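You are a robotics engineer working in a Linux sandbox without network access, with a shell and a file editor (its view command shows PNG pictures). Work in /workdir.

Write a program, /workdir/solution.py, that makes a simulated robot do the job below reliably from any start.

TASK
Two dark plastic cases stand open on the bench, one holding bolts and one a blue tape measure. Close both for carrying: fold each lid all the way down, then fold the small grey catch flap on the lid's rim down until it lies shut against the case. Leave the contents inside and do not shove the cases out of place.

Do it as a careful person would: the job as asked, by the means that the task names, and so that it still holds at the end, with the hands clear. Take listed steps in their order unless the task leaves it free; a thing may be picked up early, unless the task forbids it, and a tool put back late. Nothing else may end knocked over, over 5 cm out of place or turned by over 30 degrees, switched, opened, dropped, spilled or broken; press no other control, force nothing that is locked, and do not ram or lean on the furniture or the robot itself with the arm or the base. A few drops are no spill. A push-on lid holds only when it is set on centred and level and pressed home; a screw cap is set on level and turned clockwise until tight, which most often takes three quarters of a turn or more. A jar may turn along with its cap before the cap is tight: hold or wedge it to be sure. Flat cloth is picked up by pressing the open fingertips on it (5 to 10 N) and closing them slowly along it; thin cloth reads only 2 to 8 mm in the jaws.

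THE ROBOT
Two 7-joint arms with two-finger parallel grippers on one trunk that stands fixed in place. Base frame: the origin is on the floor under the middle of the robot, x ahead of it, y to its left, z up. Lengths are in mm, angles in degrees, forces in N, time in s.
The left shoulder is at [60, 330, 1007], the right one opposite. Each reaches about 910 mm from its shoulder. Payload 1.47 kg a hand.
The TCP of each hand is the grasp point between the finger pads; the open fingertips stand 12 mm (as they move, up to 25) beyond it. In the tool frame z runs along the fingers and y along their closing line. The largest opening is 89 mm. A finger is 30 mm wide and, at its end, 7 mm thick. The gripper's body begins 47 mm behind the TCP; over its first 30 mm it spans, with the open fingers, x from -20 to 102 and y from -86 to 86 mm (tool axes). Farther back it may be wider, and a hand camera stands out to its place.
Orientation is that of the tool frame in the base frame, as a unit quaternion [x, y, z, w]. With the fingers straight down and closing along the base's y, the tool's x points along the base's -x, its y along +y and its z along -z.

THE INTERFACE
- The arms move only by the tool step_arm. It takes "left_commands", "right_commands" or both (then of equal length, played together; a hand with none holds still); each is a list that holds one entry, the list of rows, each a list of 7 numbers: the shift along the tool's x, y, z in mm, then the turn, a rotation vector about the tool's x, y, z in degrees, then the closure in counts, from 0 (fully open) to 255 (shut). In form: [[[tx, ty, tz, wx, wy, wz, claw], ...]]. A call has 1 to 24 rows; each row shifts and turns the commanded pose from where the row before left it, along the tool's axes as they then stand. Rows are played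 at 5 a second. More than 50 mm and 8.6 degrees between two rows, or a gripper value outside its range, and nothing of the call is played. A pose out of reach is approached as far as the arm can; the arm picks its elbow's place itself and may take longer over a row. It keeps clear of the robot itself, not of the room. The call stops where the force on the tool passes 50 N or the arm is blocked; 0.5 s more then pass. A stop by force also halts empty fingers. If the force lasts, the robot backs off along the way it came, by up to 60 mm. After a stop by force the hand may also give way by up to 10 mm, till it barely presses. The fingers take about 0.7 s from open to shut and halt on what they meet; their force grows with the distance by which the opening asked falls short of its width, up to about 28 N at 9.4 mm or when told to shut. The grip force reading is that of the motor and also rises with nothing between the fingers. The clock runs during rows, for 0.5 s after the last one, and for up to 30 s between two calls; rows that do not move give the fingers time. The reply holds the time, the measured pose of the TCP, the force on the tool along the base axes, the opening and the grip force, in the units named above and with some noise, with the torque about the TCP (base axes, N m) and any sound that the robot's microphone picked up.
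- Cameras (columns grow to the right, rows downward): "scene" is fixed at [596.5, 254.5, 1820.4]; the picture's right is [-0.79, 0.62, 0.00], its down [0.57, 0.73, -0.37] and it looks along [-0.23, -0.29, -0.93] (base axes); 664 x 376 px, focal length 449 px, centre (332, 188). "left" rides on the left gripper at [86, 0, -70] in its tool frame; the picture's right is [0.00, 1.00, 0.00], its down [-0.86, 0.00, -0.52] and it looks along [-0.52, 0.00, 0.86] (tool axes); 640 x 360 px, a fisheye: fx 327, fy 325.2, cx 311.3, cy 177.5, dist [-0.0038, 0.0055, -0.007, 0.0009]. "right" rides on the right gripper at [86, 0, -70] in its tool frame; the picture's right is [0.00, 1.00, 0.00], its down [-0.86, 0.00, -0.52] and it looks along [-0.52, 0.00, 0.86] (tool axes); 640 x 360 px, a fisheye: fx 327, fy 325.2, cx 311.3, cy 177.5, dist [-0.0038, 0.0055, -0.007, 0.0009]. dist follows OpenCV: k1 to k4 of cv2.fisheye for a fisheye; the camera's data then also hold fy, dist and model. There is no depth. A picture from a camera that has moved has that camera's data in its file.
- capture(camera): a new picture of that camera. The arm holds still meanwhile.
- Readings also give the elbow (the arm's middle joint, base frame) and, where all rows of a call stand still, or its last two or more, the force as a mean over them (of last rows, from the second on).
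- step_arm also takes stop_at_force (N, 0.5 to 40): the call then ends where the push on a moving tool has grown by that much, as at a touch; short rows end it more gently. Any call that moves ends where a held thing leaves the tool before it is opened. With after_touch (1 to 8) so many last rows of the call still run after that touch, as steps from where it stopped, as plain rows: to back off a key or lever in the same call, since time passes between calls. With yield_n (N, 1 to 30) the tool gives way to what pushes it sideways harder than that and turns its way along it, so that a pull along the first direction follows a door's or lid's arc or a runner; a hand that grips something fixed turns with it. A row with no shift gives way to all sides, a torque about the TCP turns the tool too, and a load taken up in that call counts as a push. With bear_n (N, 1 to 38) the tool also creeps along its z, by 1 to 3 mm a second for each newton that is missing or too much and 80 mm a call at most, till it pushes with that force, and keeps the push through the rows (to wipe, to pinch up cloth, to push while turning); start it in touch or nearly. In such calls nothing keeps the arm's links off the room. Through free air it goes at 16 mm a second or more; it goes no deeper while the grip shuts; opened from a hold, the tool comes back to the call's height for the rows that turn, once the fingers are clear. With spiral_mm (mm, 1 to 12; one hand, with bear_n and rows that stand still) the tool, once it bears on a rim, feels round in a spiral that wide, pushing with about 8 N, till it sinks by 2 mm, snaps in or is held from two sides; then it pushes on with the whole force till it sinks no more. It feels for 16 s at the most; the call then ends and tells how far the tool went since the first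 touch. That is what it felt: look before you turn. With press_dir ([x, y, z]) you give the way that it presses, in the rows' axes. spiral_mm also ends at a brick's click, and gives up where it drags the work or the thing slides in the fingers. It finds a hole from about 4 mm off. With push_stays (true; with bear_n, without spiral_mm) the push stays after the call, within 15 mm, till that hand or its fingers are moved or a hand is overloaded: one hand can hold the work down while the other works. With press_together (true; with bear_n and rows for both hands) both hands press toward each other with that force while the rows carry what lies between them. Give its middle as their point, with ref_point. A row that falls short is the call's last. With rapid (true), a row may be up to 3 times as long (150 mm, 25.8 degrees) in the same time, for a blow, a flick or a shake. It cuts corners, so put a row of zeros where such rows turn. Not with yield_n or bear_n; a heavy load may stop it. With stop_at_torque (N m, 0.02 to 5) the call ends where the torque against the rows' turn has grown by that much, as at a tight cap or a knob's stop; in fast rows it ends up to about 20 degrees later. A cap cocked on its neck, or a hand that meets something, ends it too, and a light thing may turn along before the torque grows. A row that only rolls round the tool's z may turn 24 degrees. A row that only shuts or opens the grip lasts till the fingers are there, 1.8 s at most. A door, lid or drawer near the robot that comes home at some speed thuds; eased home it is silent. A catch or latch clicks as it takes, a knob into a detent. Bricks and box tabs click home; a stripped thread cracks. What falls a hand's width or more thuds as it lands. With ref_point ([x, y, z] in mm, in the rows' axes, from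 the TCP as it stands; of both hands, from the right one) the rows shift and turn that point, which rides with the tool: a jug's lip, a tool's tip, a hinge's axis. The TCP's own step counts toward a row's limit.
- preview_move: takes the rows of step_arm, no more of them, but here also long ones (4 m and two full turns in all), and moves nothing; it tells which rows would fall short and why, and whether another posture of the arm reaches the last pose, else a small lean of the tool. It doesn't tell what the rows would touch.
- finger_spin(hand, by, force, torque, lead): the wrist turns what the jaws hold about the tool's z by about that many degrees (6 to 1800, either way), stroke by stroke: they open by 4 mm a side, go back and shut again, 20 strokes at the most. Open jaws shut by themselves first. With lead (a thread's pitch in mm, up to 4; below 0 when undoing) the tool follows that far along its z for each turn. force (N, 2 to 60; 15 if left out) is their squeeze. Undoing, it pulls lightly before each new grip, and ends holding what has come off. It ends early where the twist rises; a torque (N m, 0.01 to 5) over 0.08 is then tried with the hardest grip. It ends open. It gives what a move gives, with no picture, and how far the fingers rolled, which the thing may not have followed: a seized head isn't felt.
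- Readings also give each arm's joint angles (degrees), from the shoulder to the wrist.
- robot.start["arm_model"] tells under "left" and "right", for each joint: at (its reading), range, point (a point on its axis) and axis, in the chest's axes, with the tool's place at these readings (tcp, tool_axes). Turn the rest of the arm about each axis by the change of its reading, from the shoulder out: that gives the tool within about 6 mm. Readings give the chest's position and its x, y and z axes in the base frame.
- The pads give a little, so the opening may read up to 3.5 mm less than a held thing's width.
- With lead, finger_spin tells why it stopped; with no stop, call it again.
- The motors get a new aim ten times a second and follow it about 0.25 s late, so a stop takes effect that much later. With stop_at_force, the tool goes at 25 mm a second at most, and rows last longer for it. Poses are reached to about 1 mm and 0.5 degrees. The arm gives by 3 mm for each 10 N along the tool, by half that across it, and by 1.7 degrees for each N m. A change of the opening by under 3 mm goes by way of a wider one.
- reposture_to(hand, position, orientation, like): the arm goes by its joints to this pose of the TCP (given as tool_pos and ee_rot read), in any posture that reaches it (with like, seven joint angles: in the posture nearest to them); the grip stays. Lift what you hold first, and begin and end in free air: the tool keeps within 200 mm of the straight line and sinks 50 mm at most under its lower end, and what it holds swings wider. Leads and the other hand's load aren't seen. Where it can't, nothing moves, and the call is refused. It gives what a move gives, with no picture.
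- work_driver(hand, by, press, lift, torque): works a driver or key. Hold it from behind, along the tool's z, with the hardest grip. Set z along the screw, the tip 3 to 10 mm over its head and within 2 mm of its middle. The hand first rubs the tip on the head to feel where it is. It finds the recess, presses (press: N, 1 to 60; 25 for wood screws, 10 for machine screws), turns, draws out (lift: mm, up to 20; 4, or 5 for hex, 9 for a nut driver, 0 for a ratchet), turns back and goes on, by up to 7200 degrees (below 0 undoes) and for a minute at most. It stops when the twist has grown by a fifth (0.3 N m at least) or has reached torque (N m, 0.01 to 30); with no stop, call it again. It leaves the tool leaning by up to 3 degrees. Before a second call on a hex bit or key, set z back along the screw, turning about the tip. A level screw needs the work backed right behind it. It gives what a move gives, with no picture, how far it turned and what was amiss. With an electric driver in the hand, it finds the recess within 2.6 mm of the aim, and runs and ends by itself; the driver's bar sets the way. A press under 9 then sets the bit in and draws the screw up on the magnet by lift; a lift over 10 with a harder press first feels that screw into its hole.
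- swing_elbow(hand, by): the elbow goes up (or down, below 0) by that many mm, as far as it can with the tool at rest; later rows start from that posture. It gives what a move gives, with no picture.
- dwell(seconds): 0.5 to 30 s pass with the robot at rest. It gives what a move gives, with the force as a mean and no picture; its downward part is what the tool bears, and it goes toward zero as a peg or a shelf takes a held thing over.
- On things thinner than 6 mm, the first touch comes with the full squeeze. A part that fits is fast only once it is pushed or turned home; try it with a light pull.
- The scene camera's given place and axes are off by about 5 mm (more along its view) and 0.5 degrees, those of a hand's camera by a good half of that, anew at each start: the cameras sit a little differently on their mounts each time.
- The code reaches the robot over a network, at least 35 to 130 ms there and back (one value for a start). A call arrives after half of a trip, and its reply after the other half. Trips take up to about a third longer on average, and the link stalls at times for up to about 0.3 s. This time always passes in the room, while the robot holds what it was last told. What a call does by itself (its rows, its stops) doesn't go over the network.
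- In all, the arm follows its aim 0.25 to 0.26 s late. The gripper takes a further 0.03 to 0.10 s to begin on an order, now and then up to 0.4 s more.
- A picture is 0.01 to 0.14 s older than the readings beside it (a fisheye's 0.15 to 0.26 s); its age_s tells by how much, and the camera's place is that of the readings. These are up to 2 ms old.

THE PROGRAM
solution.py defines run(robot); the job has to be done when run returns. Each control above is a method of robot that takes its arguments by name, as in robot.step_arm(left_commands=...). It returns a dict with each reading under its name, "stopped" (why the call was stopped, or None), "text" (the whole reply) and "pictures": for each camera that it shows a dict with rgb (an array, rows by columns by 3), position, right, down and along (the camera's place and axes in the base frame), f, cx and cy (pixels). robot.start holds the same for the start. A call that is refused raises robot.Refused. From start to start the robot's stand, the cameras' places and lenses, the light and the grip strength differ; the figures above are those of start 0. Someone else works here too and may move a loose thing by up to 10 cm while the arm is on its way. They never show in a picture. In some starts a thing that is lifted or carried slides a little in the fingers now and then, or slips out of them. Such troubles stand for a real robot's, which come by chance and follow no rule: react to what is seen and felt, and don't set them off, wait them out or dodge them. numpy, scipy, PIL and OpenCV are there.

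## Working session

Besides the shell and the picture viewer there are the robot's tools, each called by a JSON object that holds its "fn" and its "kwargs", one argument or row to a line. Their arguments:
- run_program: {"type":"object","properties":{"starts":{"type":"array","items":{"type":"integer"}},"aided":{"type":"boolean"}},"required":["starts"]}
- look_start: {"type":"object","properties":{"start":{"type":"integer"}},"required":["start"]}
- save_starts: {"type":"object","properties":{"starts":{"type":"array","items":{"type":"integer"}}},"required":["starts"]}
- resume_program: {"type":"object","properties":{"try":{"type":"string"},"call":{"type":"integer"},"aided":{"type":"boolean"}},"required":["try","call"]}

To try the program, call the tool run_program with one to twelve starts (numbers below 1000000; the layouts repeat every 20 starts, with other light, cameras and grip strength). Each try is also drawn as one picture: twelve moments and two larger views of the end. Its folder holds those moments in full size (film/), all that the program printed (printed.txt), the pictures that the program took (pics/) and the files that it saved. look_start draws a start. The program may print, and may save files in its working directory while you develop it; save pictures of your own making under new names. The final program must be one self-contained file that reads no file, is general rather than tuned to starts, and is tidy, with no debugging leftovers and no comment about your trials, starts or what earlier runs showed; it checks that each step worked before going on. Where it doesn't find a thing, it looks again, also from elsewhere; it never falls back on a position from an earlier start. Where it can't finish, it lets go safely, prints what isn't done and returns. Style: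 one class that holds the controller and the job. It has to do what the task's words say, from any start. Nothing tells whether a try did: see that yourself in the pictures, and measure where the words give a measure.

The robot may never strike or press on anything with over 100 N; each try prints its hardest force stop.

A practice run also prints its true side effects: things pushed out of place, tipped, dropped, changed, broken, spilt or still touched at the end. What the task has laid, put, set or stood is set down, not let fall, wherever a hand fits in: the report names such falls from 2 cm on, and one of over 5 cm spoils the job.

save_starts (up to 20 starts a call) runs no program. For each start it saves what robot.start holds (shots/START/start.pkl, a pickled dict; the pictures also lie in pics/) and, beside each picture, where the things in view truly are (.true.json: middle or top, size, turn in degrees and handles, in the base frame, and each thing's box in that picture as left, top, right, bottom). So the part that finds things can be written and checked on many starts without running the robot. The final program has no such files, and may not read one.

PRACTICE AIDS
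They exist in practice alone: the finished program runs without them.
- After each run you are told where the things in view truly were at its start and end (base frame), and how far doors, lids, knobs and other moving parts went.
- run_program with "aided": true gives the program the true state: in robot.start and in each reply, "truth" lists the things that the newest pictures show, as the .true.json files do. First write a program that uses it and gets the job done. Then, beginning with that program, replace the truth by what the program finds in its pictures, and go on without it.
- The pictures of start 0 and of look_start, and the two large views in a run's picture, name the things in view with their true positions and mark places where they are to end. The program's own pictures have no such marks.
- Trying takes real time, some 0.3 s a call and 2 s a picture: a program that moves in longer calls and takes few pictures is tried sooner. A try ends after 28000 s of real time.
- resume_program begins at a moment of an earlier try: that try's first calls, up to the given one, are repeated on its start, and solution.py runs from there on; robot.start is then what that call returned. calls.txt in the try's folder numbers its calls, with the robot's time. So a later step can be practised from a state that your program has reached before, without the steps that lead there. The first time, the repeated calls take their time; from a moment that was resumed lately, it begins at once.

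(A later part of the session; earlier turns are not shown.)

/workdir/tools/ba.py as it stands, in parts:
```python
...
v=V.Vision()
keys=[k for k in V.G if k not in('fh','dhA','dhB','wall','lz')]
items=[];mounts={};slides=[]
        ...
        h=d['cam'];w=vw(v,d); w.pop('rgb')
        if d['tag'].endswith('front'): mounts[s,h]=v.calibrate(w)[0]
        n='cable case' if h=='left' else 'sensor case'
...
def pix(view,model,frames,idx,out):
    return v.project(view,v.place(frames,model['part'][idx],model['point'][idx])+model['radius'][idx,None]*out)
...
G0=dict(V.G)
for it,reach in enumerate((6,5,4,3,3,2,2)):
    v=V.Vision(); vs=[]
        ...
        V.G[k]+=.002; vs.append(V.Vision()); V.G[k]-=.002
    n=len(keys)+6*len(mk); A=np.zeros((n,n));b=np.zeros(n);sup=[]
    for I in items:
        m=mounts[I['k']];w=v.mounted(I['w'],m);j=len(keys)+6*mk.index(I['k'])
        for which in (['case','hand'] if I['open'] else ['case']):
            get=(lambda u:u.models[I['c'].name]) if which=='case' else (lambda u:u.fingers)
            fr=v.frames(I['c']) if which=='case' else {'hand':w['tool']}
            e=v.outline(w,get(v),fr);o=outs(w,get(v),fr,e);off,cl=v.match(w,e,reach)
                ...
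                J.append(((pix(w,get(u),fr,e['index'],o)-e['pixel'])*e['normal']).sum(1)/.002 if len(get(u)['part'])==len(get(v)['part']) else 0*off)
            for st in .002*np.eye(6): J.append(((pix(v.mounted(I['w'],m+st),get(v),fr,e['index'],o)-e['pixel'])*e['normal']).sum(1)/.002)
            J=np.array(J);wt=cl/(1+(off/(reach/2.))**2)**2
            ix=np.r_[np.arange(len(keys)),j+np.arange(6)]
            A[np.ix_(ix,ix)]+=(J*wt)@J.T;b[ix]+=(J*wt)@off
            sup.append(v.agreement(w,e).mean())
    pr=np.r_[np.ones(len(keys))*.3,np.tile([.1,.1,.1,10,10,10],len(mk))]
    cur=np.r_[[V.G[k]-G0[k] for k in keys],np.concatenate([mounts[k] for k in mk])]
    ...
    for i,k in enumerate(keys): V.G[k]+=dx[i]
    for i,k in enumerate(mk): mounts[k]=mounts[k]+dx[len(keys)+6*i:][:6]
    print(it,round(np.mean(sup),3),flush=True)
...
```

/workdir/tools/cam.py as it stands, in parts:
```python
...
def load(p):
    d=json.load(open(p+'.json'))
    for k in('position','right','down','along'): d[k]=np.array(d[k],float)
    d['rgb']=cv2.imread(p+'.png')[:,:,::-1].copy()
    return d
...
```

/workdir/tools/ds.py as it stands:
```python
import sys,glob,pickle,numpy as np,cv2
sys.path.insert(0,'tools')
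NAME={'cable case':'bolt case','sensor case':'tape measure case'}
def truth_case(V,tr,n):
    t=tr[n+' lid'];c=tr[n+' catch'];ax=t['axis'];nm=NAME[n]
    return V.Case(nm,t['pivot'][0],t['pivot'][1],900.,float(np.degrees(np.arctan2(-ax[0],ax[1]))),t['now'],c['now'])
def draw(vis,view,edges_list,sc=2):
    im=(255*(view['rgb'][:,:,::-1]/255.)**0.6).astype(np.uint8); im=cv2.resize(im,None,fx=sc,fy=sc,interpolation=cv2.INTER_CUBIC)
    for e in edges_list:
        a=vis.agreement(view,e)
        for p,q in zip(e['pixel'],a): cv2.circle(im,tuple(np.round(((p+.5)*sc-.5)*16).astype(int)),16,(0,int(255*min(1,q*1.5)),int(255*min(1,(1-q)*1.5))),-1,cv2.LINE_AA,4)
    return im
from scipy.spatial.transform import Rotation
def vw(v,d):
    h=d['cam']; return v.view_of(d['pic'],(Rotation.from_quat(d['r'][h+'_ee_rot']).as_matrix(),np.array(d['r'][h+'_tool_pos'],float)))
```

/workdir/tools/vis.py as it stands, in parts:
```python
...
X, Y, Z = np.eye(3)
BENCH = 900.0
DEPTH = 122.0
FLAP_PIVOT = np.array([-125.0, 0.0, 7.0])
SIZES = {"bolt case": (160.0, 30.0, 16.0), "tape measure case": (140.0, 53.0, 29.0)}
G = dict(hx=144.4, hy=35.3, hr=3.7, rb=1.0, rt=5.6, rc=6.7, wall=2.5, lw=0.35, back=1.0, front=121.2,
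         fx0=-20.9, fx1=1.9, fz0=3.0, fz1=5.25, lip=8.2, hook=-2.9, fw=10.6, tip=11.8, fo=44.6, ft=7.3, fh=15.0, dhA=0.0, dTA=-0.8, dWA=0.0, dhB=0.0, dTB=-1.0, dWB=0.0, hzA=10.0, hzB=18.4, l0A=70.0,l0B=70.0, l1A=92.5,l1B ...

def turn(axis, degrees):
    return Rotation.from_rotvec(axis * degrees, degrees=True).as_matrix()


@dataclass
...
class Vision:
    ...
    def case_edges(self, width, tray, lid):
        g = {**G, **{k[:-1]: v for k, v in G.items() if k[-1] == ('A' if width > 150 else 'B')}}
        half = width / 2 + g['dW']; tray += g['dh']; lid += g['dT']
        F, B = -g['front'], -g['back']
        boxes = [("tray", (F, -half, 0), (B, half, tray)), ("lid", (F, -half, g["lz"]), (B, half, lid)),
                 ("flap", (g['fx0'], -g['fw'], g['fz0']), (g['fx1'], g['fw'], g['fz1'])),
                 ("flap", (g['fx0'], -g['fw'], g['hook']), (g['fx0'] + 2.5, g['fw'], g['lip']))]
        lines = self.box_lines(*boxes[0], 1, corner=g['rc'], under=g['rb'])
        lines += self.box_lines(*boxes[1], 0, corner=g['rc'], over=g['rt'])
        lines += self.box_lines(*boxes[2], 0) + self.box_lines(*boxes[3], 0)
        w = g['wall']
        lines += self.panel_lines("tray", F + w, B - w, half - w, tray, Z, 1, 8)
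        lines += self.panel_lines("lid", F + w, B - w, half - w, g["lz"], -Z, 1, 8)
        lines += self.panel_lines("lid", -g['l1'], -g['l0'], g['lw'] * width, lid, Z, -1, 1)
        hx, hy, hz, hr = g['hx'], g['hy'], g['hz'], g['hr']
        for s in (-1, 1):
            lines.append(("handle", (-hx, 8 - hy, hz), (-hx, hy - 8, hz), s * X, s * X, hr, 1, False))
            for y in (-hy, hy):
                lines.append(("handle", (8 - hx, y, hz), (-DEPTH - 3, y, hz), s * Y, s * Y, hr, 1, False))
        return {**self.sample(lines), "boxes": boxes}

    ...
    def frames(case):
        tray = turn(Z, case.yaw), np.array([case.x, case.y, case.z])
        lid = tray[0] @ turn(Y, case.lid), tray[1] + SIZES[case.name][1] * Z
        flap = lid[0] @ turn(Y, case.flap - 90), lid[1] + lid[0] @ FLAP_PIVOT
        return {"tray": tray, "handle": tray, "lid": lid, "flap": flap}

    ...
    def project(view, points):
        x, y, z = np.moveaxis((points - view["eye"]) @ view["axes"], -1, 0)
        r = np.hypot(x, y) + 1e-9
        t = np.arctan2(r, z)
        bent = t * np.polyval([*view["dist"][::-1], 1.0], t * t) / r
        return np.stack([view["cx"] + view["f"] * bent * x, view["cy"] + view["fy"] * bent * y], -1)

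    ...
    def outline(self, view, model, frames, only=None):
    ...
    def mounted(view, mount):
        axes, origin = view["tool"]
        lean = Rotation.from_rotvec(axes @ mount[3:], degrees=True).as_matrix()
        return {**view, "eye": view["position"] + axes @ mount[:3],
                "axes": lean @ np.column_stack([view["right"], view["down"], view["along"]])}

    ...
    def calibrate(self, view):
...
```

View /workdir/viz/a.png

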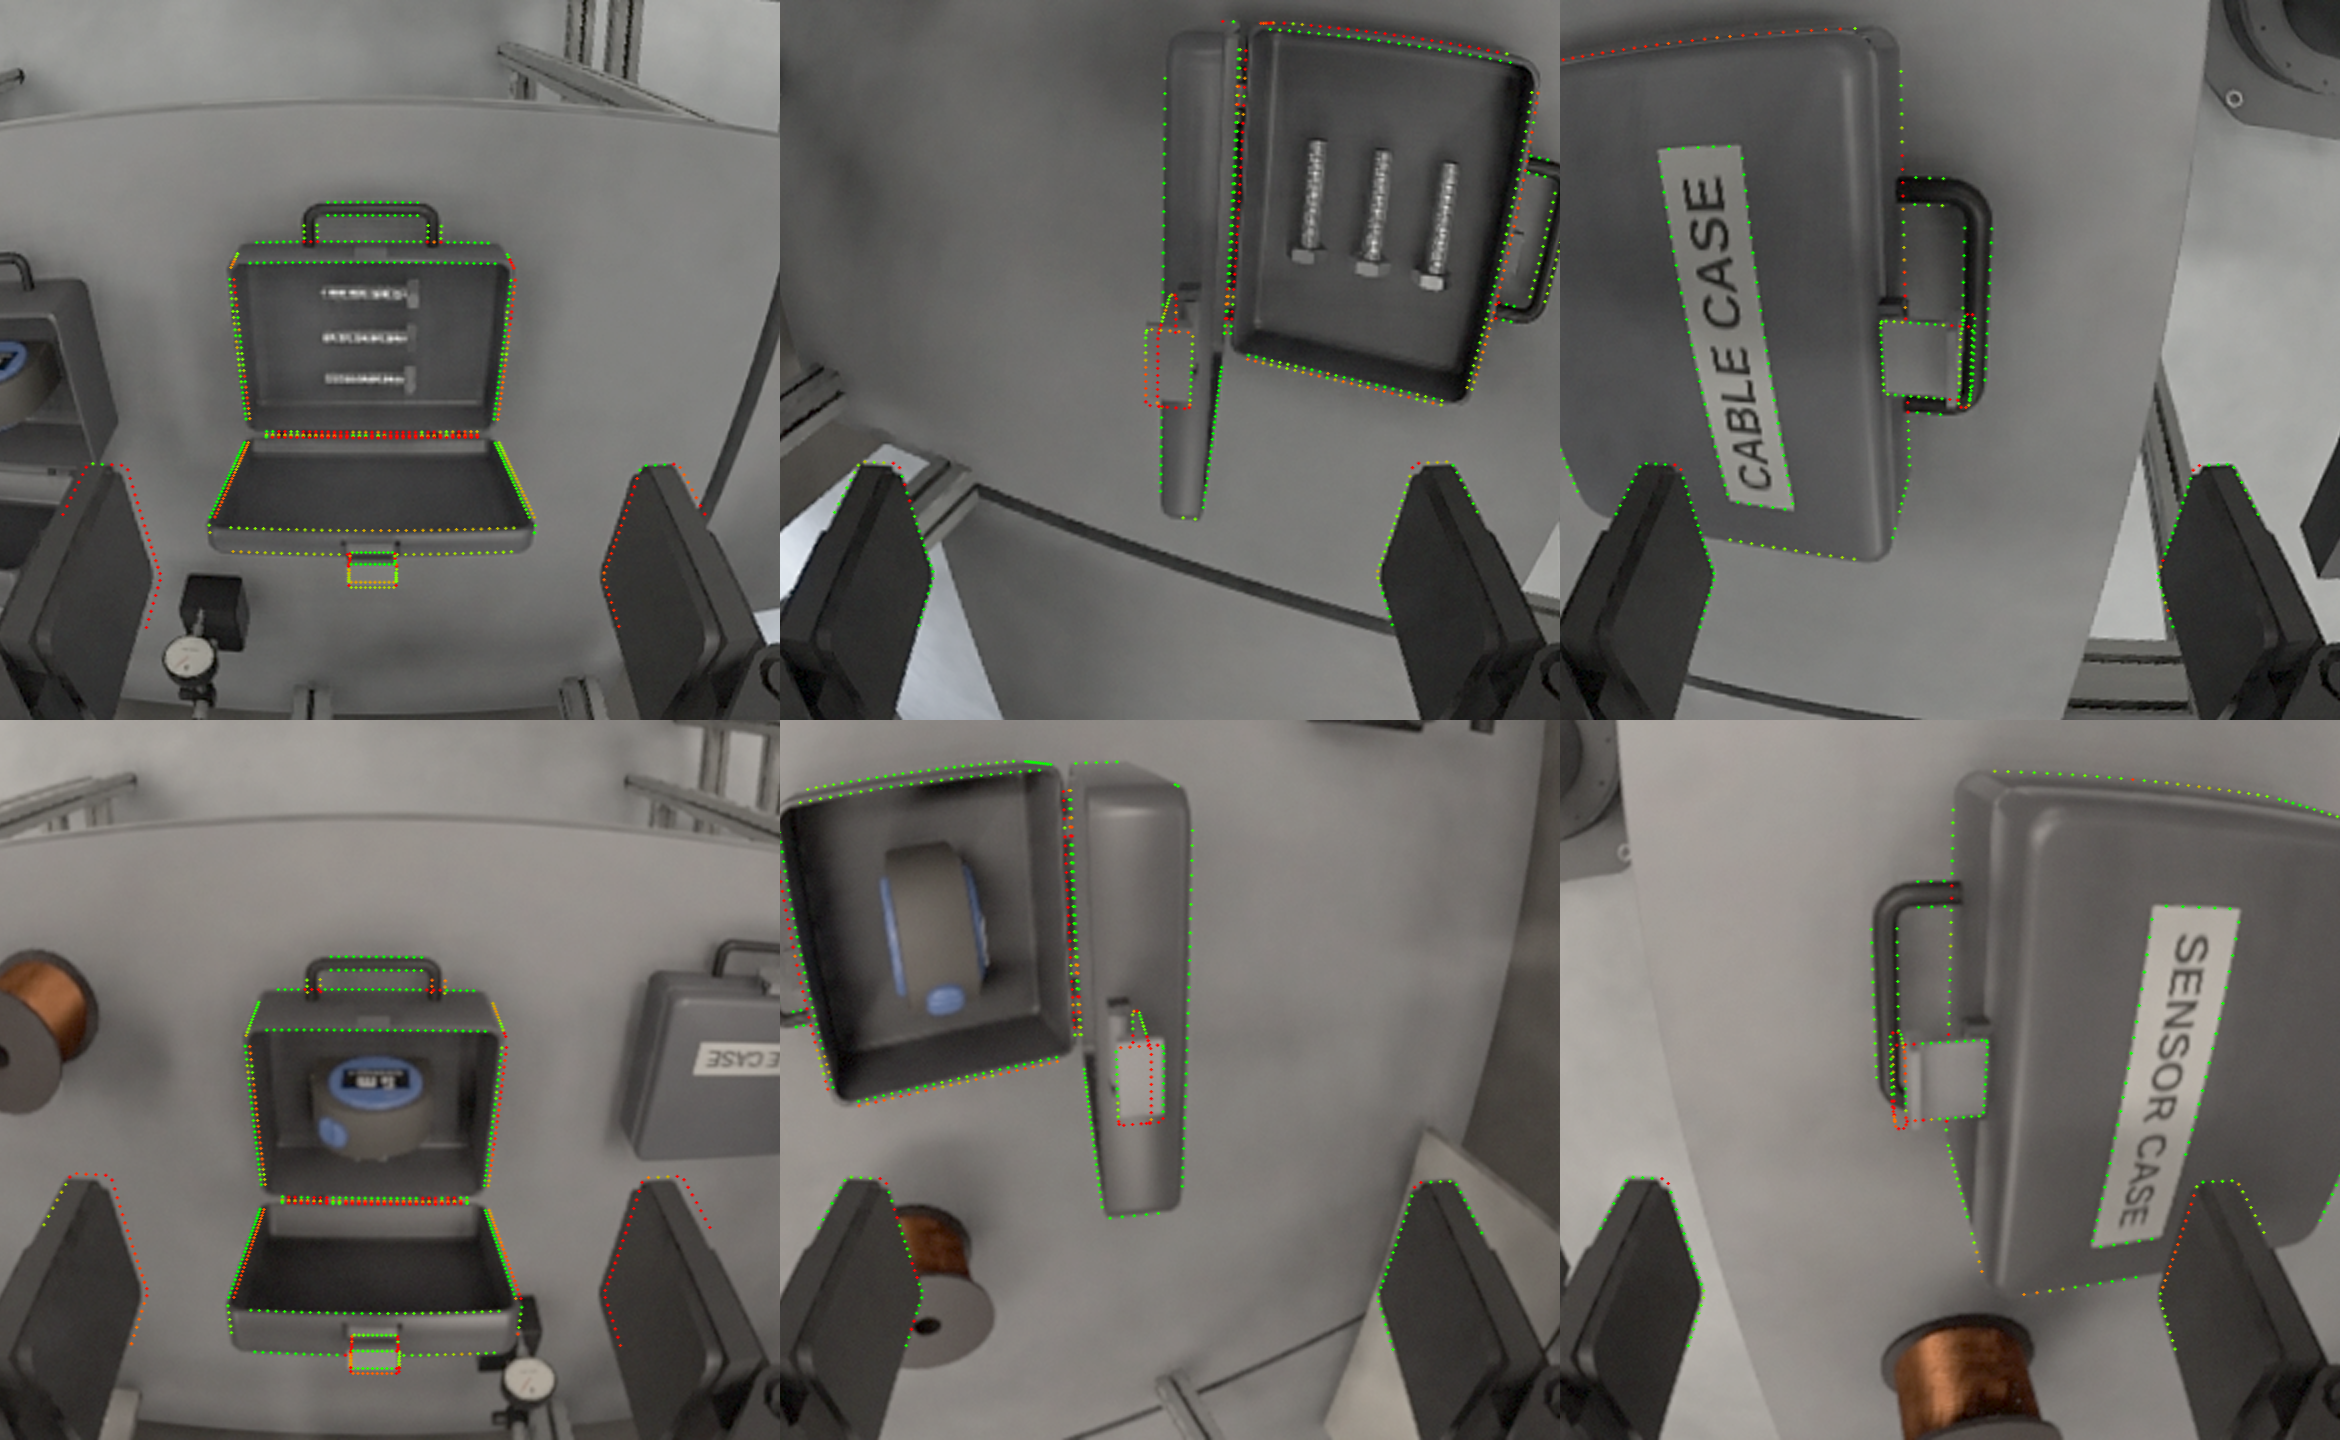

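```bash
cd /workdir && cat > tools/t7.py <<'EOF'
from ds import *
import vis as V
np.set_printoptions(precision=2,suppress=True,linewidth=200)
G,mounts=pickle.load(open('viz/ba.pkl','rb')); V.G.update(G)
v=V.Vision()
for s in (2,3):
    D=pickle.load(open(f'runs/007_start{s}/data.pkl','rb'))
    crops=[]
    for h in('left','right'):
        print('BA',mounts[s,h]); row=[]
        for d in D:
            if d['cam']==h and d['r'][h+'_width']>85:
                w=vw(v,d); m,q=v.calibrate(w)
                R,t=w['tool']
                print(s,h,d['tag'][:22].ljust(22),m,round(q,2), d['r'][h+'_width'], R.T@(w['position']-t), R.T@w['along'], w['age_s'])
                row.append(d['pic']['rgb'][215:300,110:230,::-1])
        crops.append(np.hstack(row))
    if s==2: cv2.imwrite('viz/a.png',cv2.resize((255*(np.vstack(crops)/255.)**.6).astype(np.uint8),None,fx=3,fy=3,interpolation=cv2.INTER_CUBIC))
EOF
python tools/t7.py
```

```text
BA [-0.44 -1.84 -1.03 -0.1   0.   -0.23]
2 left start                  [ 0.81  1.03 -2.97 -0.03  0.    0.15] 0.69 88.9 [ 86.56  -0.46 -69.47] [-0.52 -0.    0.86] 0.192
2 left cable case front       [-0.73 -0.18 -0.84  0.01 -0.   -0.1 ] 0.83 88.9 [ 86.8   -0.66 -69.5 ] [-0.52  0.    0.86] 0.192
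2 left cable case hover open  [-0.37 -1.76 -0.63  0.01  0.   -0.15] 0.88 88.9 [ 86.5    0.78 -69.55] [-0.52  0.    0.86] 0.201
2 left cable case shut open   [-0.45 -1.51 -1.07  0.03  0.   -0.15] 0.87 88.5 [ 86.73   0.57 -69.52] [-0.52  0.    0.86] 0.19
2 left cable case park        [-0.66  0.14 -1.06 -0.   -0.   -0.03] 0.82 88.6 [ 86.56  -1.09 -69.37] [-0.51  0.    0.86] 0.199
BA [-2.83 -0.67  1.02  0.14  0.18 -0.3 ]
2 right start                  [-1.68  0.71  1.23  0.02 -0.   -0.12] 0.81 88.8 [ 85.   -0.2 -69.9] [-0.52  0.    0.86] 0.202
2 right sensor case front      [-1.65  0.64  0.97  0.02 -0.   -0.16] 0.91 88.8 [ 85.   -0.2 -69.7] [-0.52  0.    0.86] 0.226
2 right sensor case hover open [-2.56 -0.46  1.14  0.01  0.   -0.05] 0.82 88.8 [ 85.95   1.21 -69.51] [-0.52 -0.    0.86] 0.202
2 right sensor case shut open  [-2.35 -0.01  0.53 -0.   -0.   -0.03] 0.87 88.8 [ 86.02   1.   -69.37] [-0.52 -0.    0.86] 0.203
2 right sensor case park       [-1.49  0.43  0.99  0.01 -0.   -0.12] 0.89 88.6 [ 84.92   0.13 -69.84] [-0.52 -0.    0.86] 0.202
BA [-0.85  0.14  1.75  0.   -0.18 -0.06]
3 left start                  [-2.18 -0.04  1.52  0.   -0.   -0.04] 0.65 89.0 [ 86.6   0.6 -69.5] [-0.52  0.    0.86] 0.221
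3 left cable case front       [-2.29 -0.19  1.59  0.01 -0.   -0.15] 0.84 89.0 [ 86.6   0.6 -69.7] [-0.52  0.    0.86] 0.228
3 left cable case hover open  [-0.9   0.15  1.9  -0.   -0.   -0.02] 0.86 89.0 [ 85.48   0.61 -69.76] [-0.52 -0.    0.86] 0.228
3 left cable case shut open   [-1.   -0.04  1.38  0.02  0.   -0.2 ] 0.82 88.7 [ 85.73   0.54 -69.44] [-0.52 -0.    0.86] 0.232
3 left cable case park        [-2.06  0.    1.19  0.01 -0.   -0.11] 0.76 88.8 [ 86.82   0.51 -69.48] [-0.52  0.    0.86] 0.229
BA [ 2.17 -0.   -1.22 -0.06  0.22 -0.31]
3 right start                  [ 1.2   0.8  -0.81  0.01  0.   -0.16] 0.83 89.0 [ 86.5  -0.9 -70.1] [-0.52  0.    0.86] 0.255
3 right sensor case front      [ 1.26  1.23 -1.09  0.01 -0.   -0.12] 0.91 89.0 [ 86.5  -1.2 -69.8] [-0.52  0.    0.86] 0.248
3 right sensor case hover open [ 2.71  0.67 -0.41  0.   -0.   -0.08] 0.71 89.0 [ 84.88  -0.18 -70.44] [-0.51 -0.    0.86] 0.262
3 right sensor case shut open  [ 2.84  0.51 -1.48 -0.01 -0.   -0.01] 0.9 88.7 [ 85.02  -0.11 -69.87] [-0.52 -0.    0.86] 0.229
3 right sensor case park       [ 1.41  0.7  -1.45 -0.    0.    0.01] 0.89 88.5 [ 86.46  -0.59 -69.97] [-0.52  0.    0.86] 0.246
```

View /workdir/viz/a.png

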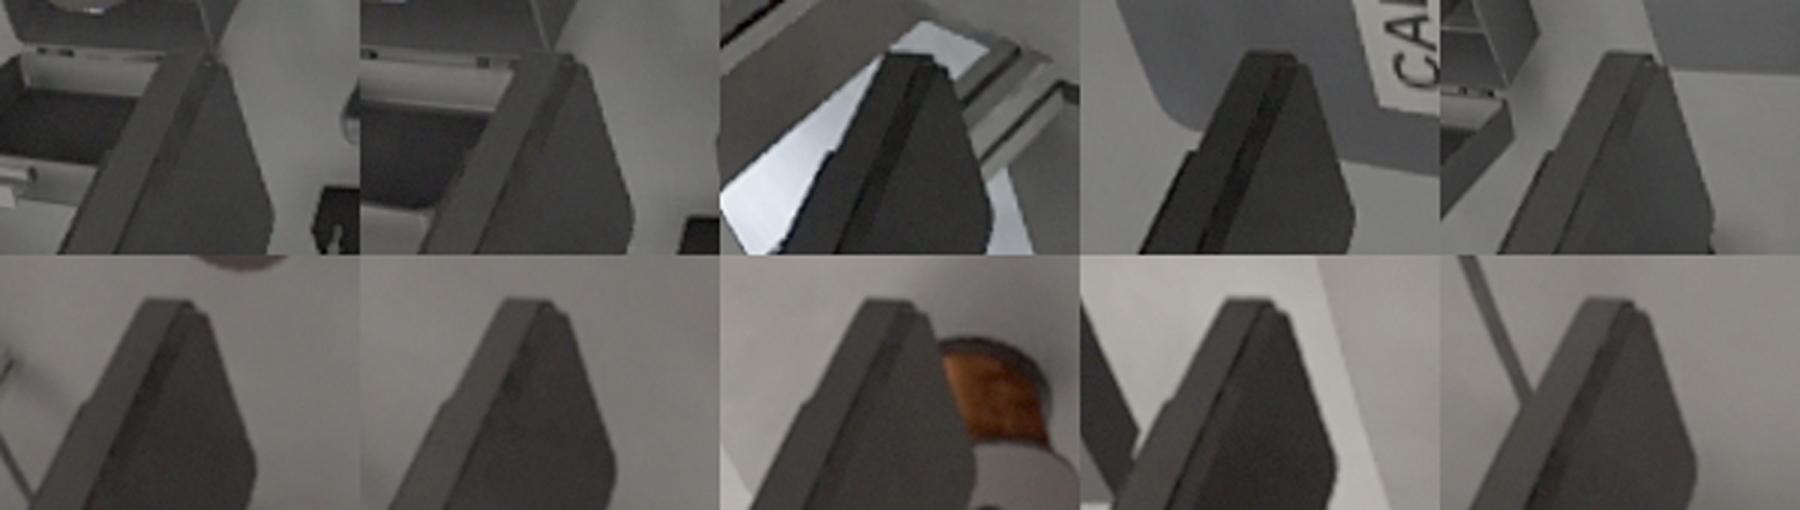

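```bash
cd /workdir && python - <<'EOF'
s=open('tools/vis.py').read()
s=s.replace('''        return {**view, "eye": view["position"] + axes @ mount[:3],''','''        return {**view, "eye": origin + axes @ (CAMERA + mount[:3]),''')
s=s.replace('BENCH = 900.0','BENCH = 900.0\nCAMERA = np.array([86.0, 0.0, -70.0])')
open('tools/vis.py','w').write(s)
s=open('tools/ba.py').read()
s=s.replace("mounts[s,h]=v.calibrate(w)[0]","mounts[s,h]=np.r_[v.calibrate(w)[0],0,0,0]")
s=s.replace("n=len(keys)+6*len(mk)","n=len(keys)+9*len(mk)").replace("j=len(keys)+6*mk","j=len(keys)+9*mk")
s=s.replace("w=v.mounted(I['w'],m)","w=v.mounted(I['w'],m[:6])")
s=s.replace("fr=v.frames(I['c']) if which=='case' else {'hand':w['tool']}","FR=lambda m: v.frames(replace(I['c'],x=I['c'].x+m[6],y=I['c'].y+m[7],z=I['c'].z+m[8])) if which=='case' else {'hand':w['tool']}\n            fr=FR(m)")
s=s.replace("np.eye(6): J.append(((pix(v.mounted(I['w'],m+st),get(v),fr,","np.eye(9): J.append(((pix(v.mounted(I['w'],(m+st)[:6]),get(v),FR(m+st),")
s=s.replace("j+np.arange(6)","j+np.arange(9)").replace("[.1,.1,.1,10,10,10]","[.1,.1,.1,10,10,10,10,10,30]").replace("dx[len(keys)+6*i:][:6]","dx[len(keys)+9*i:][:9]")
open('tools/ba.py','w').write(s)
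EOF
python tools/ba.py
cat > tools/t8.py <<'EOF'
from ds import *
import vis as V
from dataclasses import replace
G,mounts=pickle.load(open('viz/ba.pkl','rb')); V.G.update(G)
v=V.Vision(); rows=[]
for s in map(int,sys.argv[1:]):
  ims=[];ims2=[]
  D=pickle.load(open(f'runs/007_start{s}/data.pkl','rb'))
  for d in D:
    if d['tag'].endswith(('hover open','shut open','done')):
        m=mounts[s,d['cam']];w=v.mounted(vw(v,d),m[:6])
        c=truth_case(V,d['truth'],' '.join(d['tag'].split()[:2])); c=replace(c,x=c.x+m[6],y=c.y+m[7],z=c.z+m[8])
        print(d['tag'],c.lid,c.flap)
        fr=v.frames(c); p=v.project(w,fr['flap'][1]+fr['flap'][0]@[-10,0,3]); x0,y0=(p-45).astype(int)
        ims.append(draw(v,w,[v.outline(w,v.models[c.name],fr)],4)[4*y0:4*y0+360,4*x0:4*x0+360])
        ims2.append(draw(v,w,[],4)[4*y0:4*y0+360,4*x0:4*x0+360])
  rows+=[np.hstack(ims2),np.hstack(ims)]
cv2.imwrite('viz/a.png',np.vstack(rows))
EOF
python tools/t8.py 2 5
```

```text
0 0.599
1 0.703
2 0.71
3 0.712
4 0.714
5 0.714
6 0.714
{'hx': 144.72, 'hy': 35.18, 'hr': 3.77, 'rb': 5.5, 'rt': 6.51, 'rc': 10.61, 'wall': 2.5, 'lw': 0.35, 'back': 0.54, 'front': 122.86, 'fx0': -21.29, 'fx1': 1.28, 'fz0': 3.27, 'fz1': 4.97, 'lip': 7.75, 'hook': -3.37, 'fw': 10.56, 'tip': 11.0, 'fo': 44.93, 'ft': 7.55, 'fh': 15.0, 'dhA': 0.0, 'dTA': -1.25, 'dWA': 0.23, 'dhB': 0.0, 'dTB': -2.17, 'dWB': 0.32, 'hzA': 9.84, 'hzB': 18.22, 'l0A': 70.96, 'l0B': 70.69, 'l1A': 93.27, 'l1B': 93.06, 'lz': 0.0}
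mount mean [ 0.49 -0.18 -0.18 -0.04 -0.06 -0.01  0.4  -0.19  0.03] sd [1.87 2.1  2.09 0.15 0.18 0.17 0.17 0.23 0.12] max [3.81 5.8  4.82 0.36 0.41 0.42 0.71 0.66 0.35]
cable case hover open 73.9 90.0
cable case shut open -0.0 90.0
cable case done -0.0 0.1
sensor case hover open 74.0 90.0
sensor case shut open -0.0 90.0
sensor case done -0.0 -0.0
cable case hover open 73.9 90.0
cable case shut open -0.0 90.0
cable case done -0.0 0.1
sensor case hover open 74.0 90.0
sensor case shut open -0.0 90.0
sensor case done -0.0 0.1
```

View /workdir/viz/a.png

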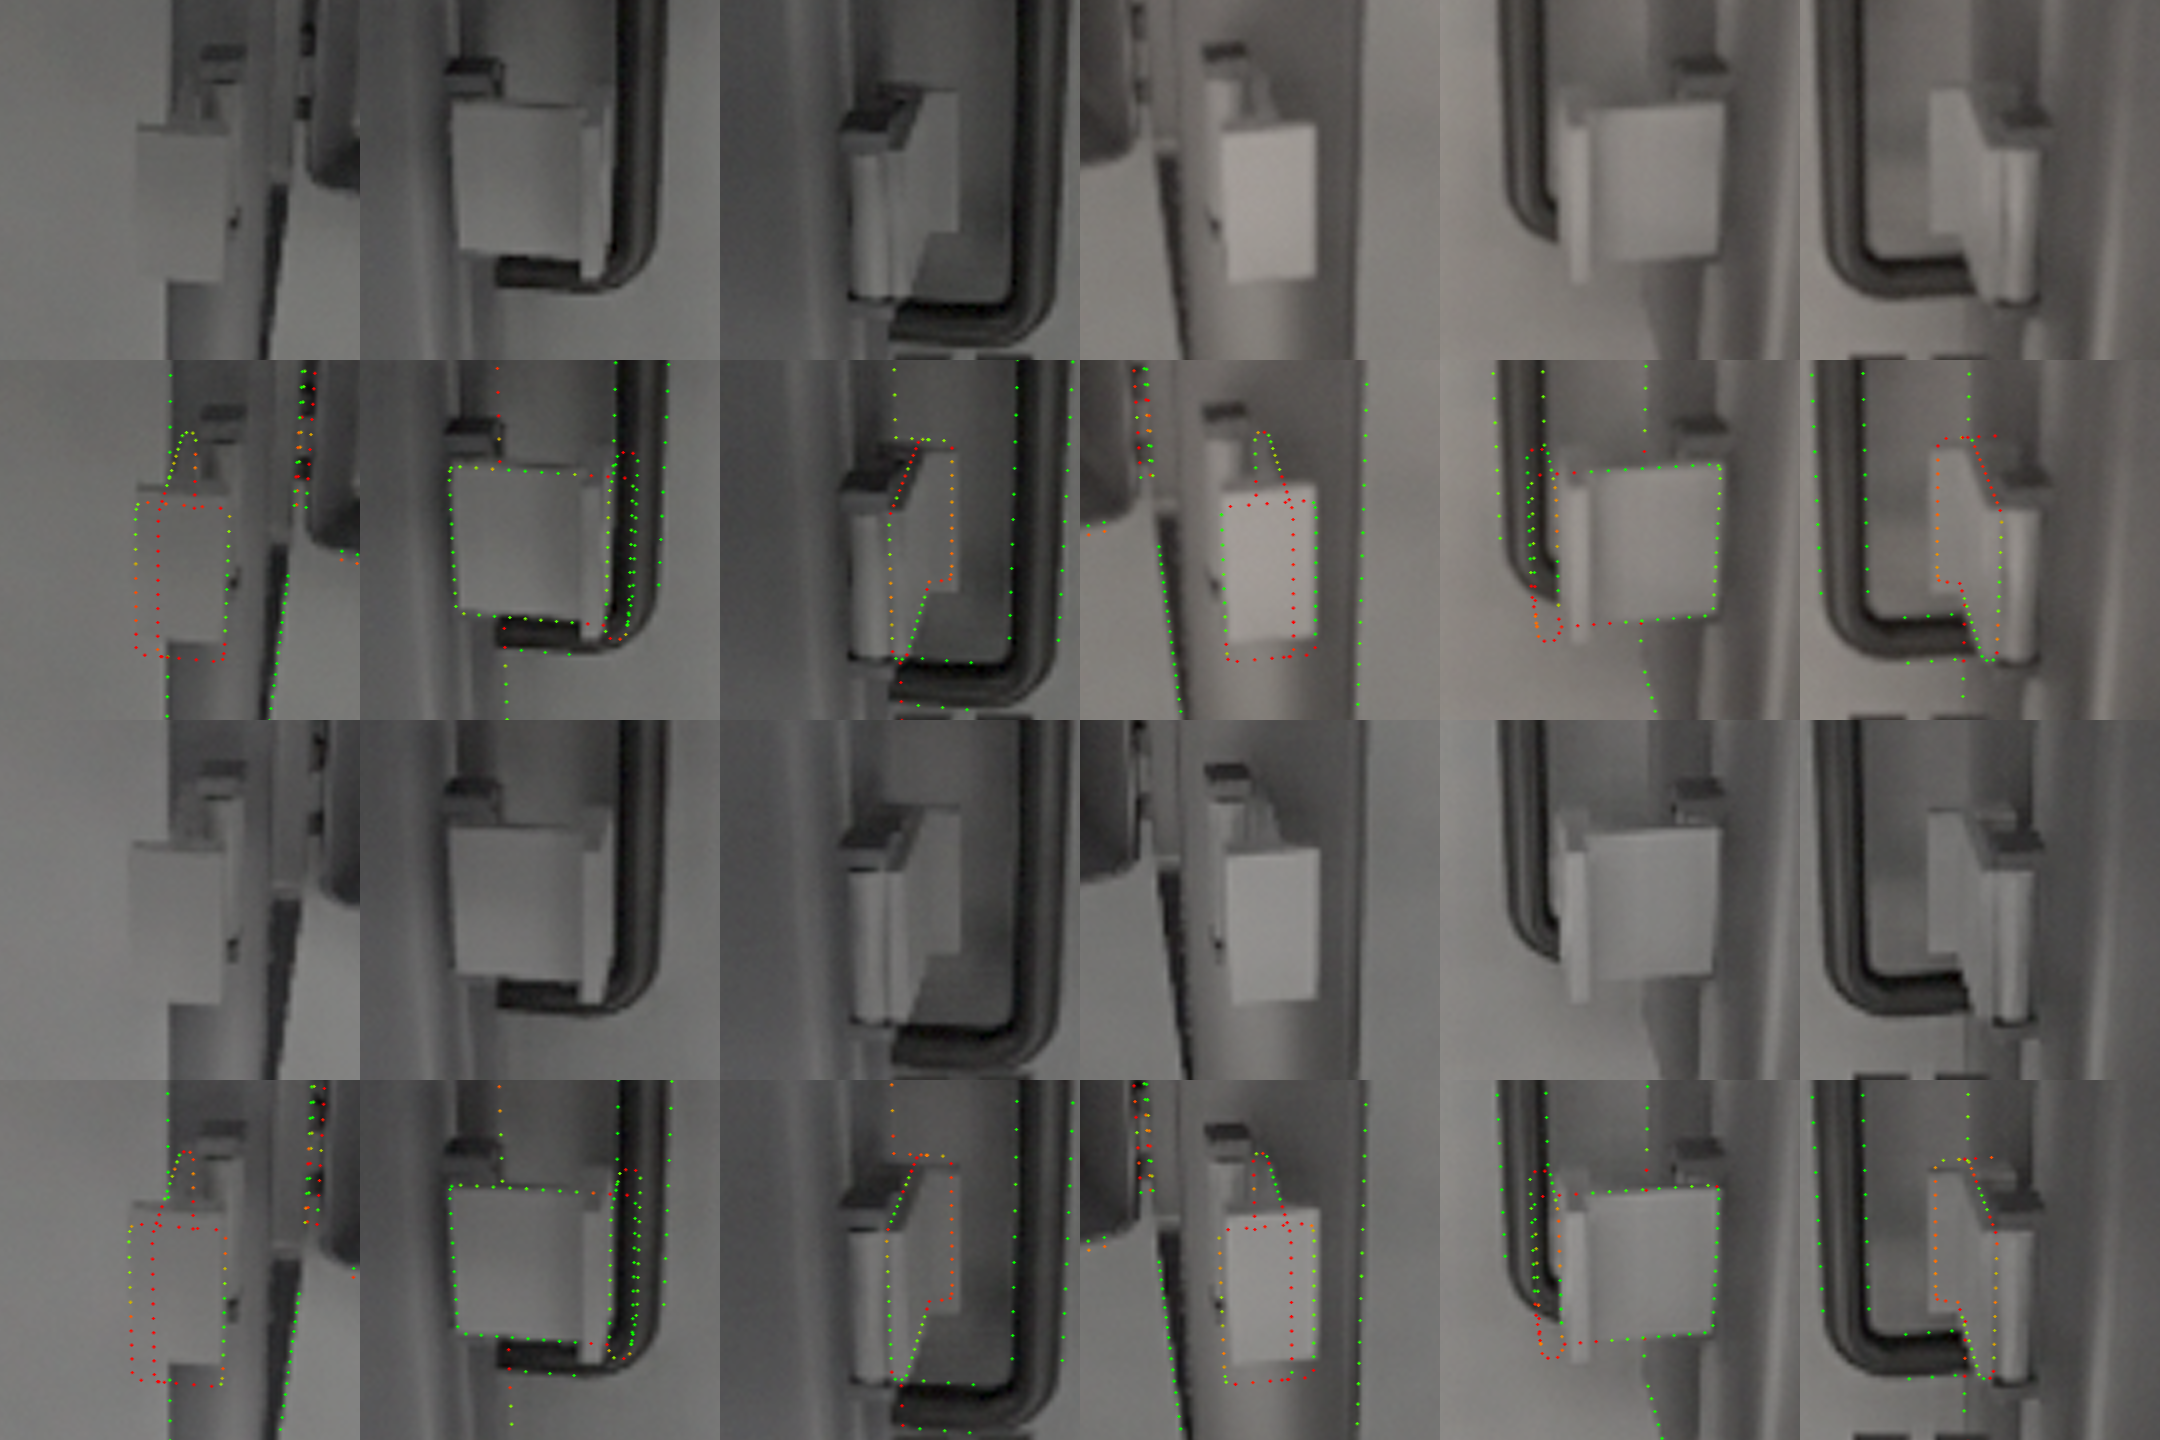

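```bash
cd /workdir && python - <<'EOF'
s=open('tools/vis.py').read()
a=s.index('G = dict('); b=s.index('\n\n\ndef turn')
s=s[:a]+'''G = dict(hx=144.7, hy=35.2, hr=3.75, rb=5.5, rt=6.5, rc=10.5, wall=2.5, lw=0.35, back=0.5, front=122.8, lt=2.2,
         fx0=-18.0, fx1=1.0, fz0=3.0, fz1=5.0, lip=8.5, hook=-3.0, fw=10.6, tip=11.0, fo=44.9, ft=7.5, fh=15.0, dhA=0.0, dTA=-1.2, dWA=0.0, dhB=0.0, dTB=-2.0, dWB=0.0, hzA=10.0, hzB=18.2, l0A=70.8,l0B=70.8, l1A=93.1,l1B=93.1, lz=0.0)'''+s[b:]
s=s.replace("""("flap", (g['fx0'], -g['fw'], g['fz0'])""","""("flap", (g['fx0'] + g['lt'], -g['fw'], g['fz0'])""").replace("g['fx0'] + 2.5","g['fx0'] + g['lt']")
open('tools/vis.py','w').write(s)
s=open('tools/ba.py').read()
s=s.replace("('fh','dhA','dhB','wall','lz')","('fh','lz')").replace("(6,5,4,3,3,2,2)","(5,4,3,3,2,2,2)")
open('tools/ba.py','w').write(s)
EOF
python tools/ba.py; python tools/t8.py 2 7 >/dev/null
```

```text
0 0.673
1 0.731
2 0.741
3 0.745
4 0.746
5 0.748
6 0.748
{'hx': 144.7, 'hy': 35.27, 'hr': 3.76, 'rb': -0.01, 'rt': 6.79, 'rc': 6.7, 'wall': 0.65, 'lw': 0.35, 'back': -0.51, 'front': 121.62, 'lt': 2.37, 'fx0': -17.97, 'fx1': 1.62, 'fz0': 3.58, 'fz1': 5.11, 'lip': 8.66, 'hook': -2.65, 'fw': 10.63, 'tip': 10.08, 'fo': 45.07, 'ft': 7.63, 'fh': 15.0, 'dhA': -1.43, 'dTA': -0.71, 'dWA': -0.51, 'dhB': -2.42, 'dTB': -1.56, 'dWB': 0.1, 'hzA': 9.72, 'hzB': 18.38, 'l0A': 70.35, 'l0B': 70.27, 'l1A': 92.78, 'l1B': 92.77, 'lz': 0.0}
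mount mean [ 0.55 -0.33 -1.65 -0.09  0.13 -0.05  0.21  0.02  0.01] sd [1.86 2.1  2.11 0.15 0.17 0.18 0.18 0.36 0.11] max [3.83 5.97 6.38 0.44 0.47 0.37 0.55 0.67 0.29]
```

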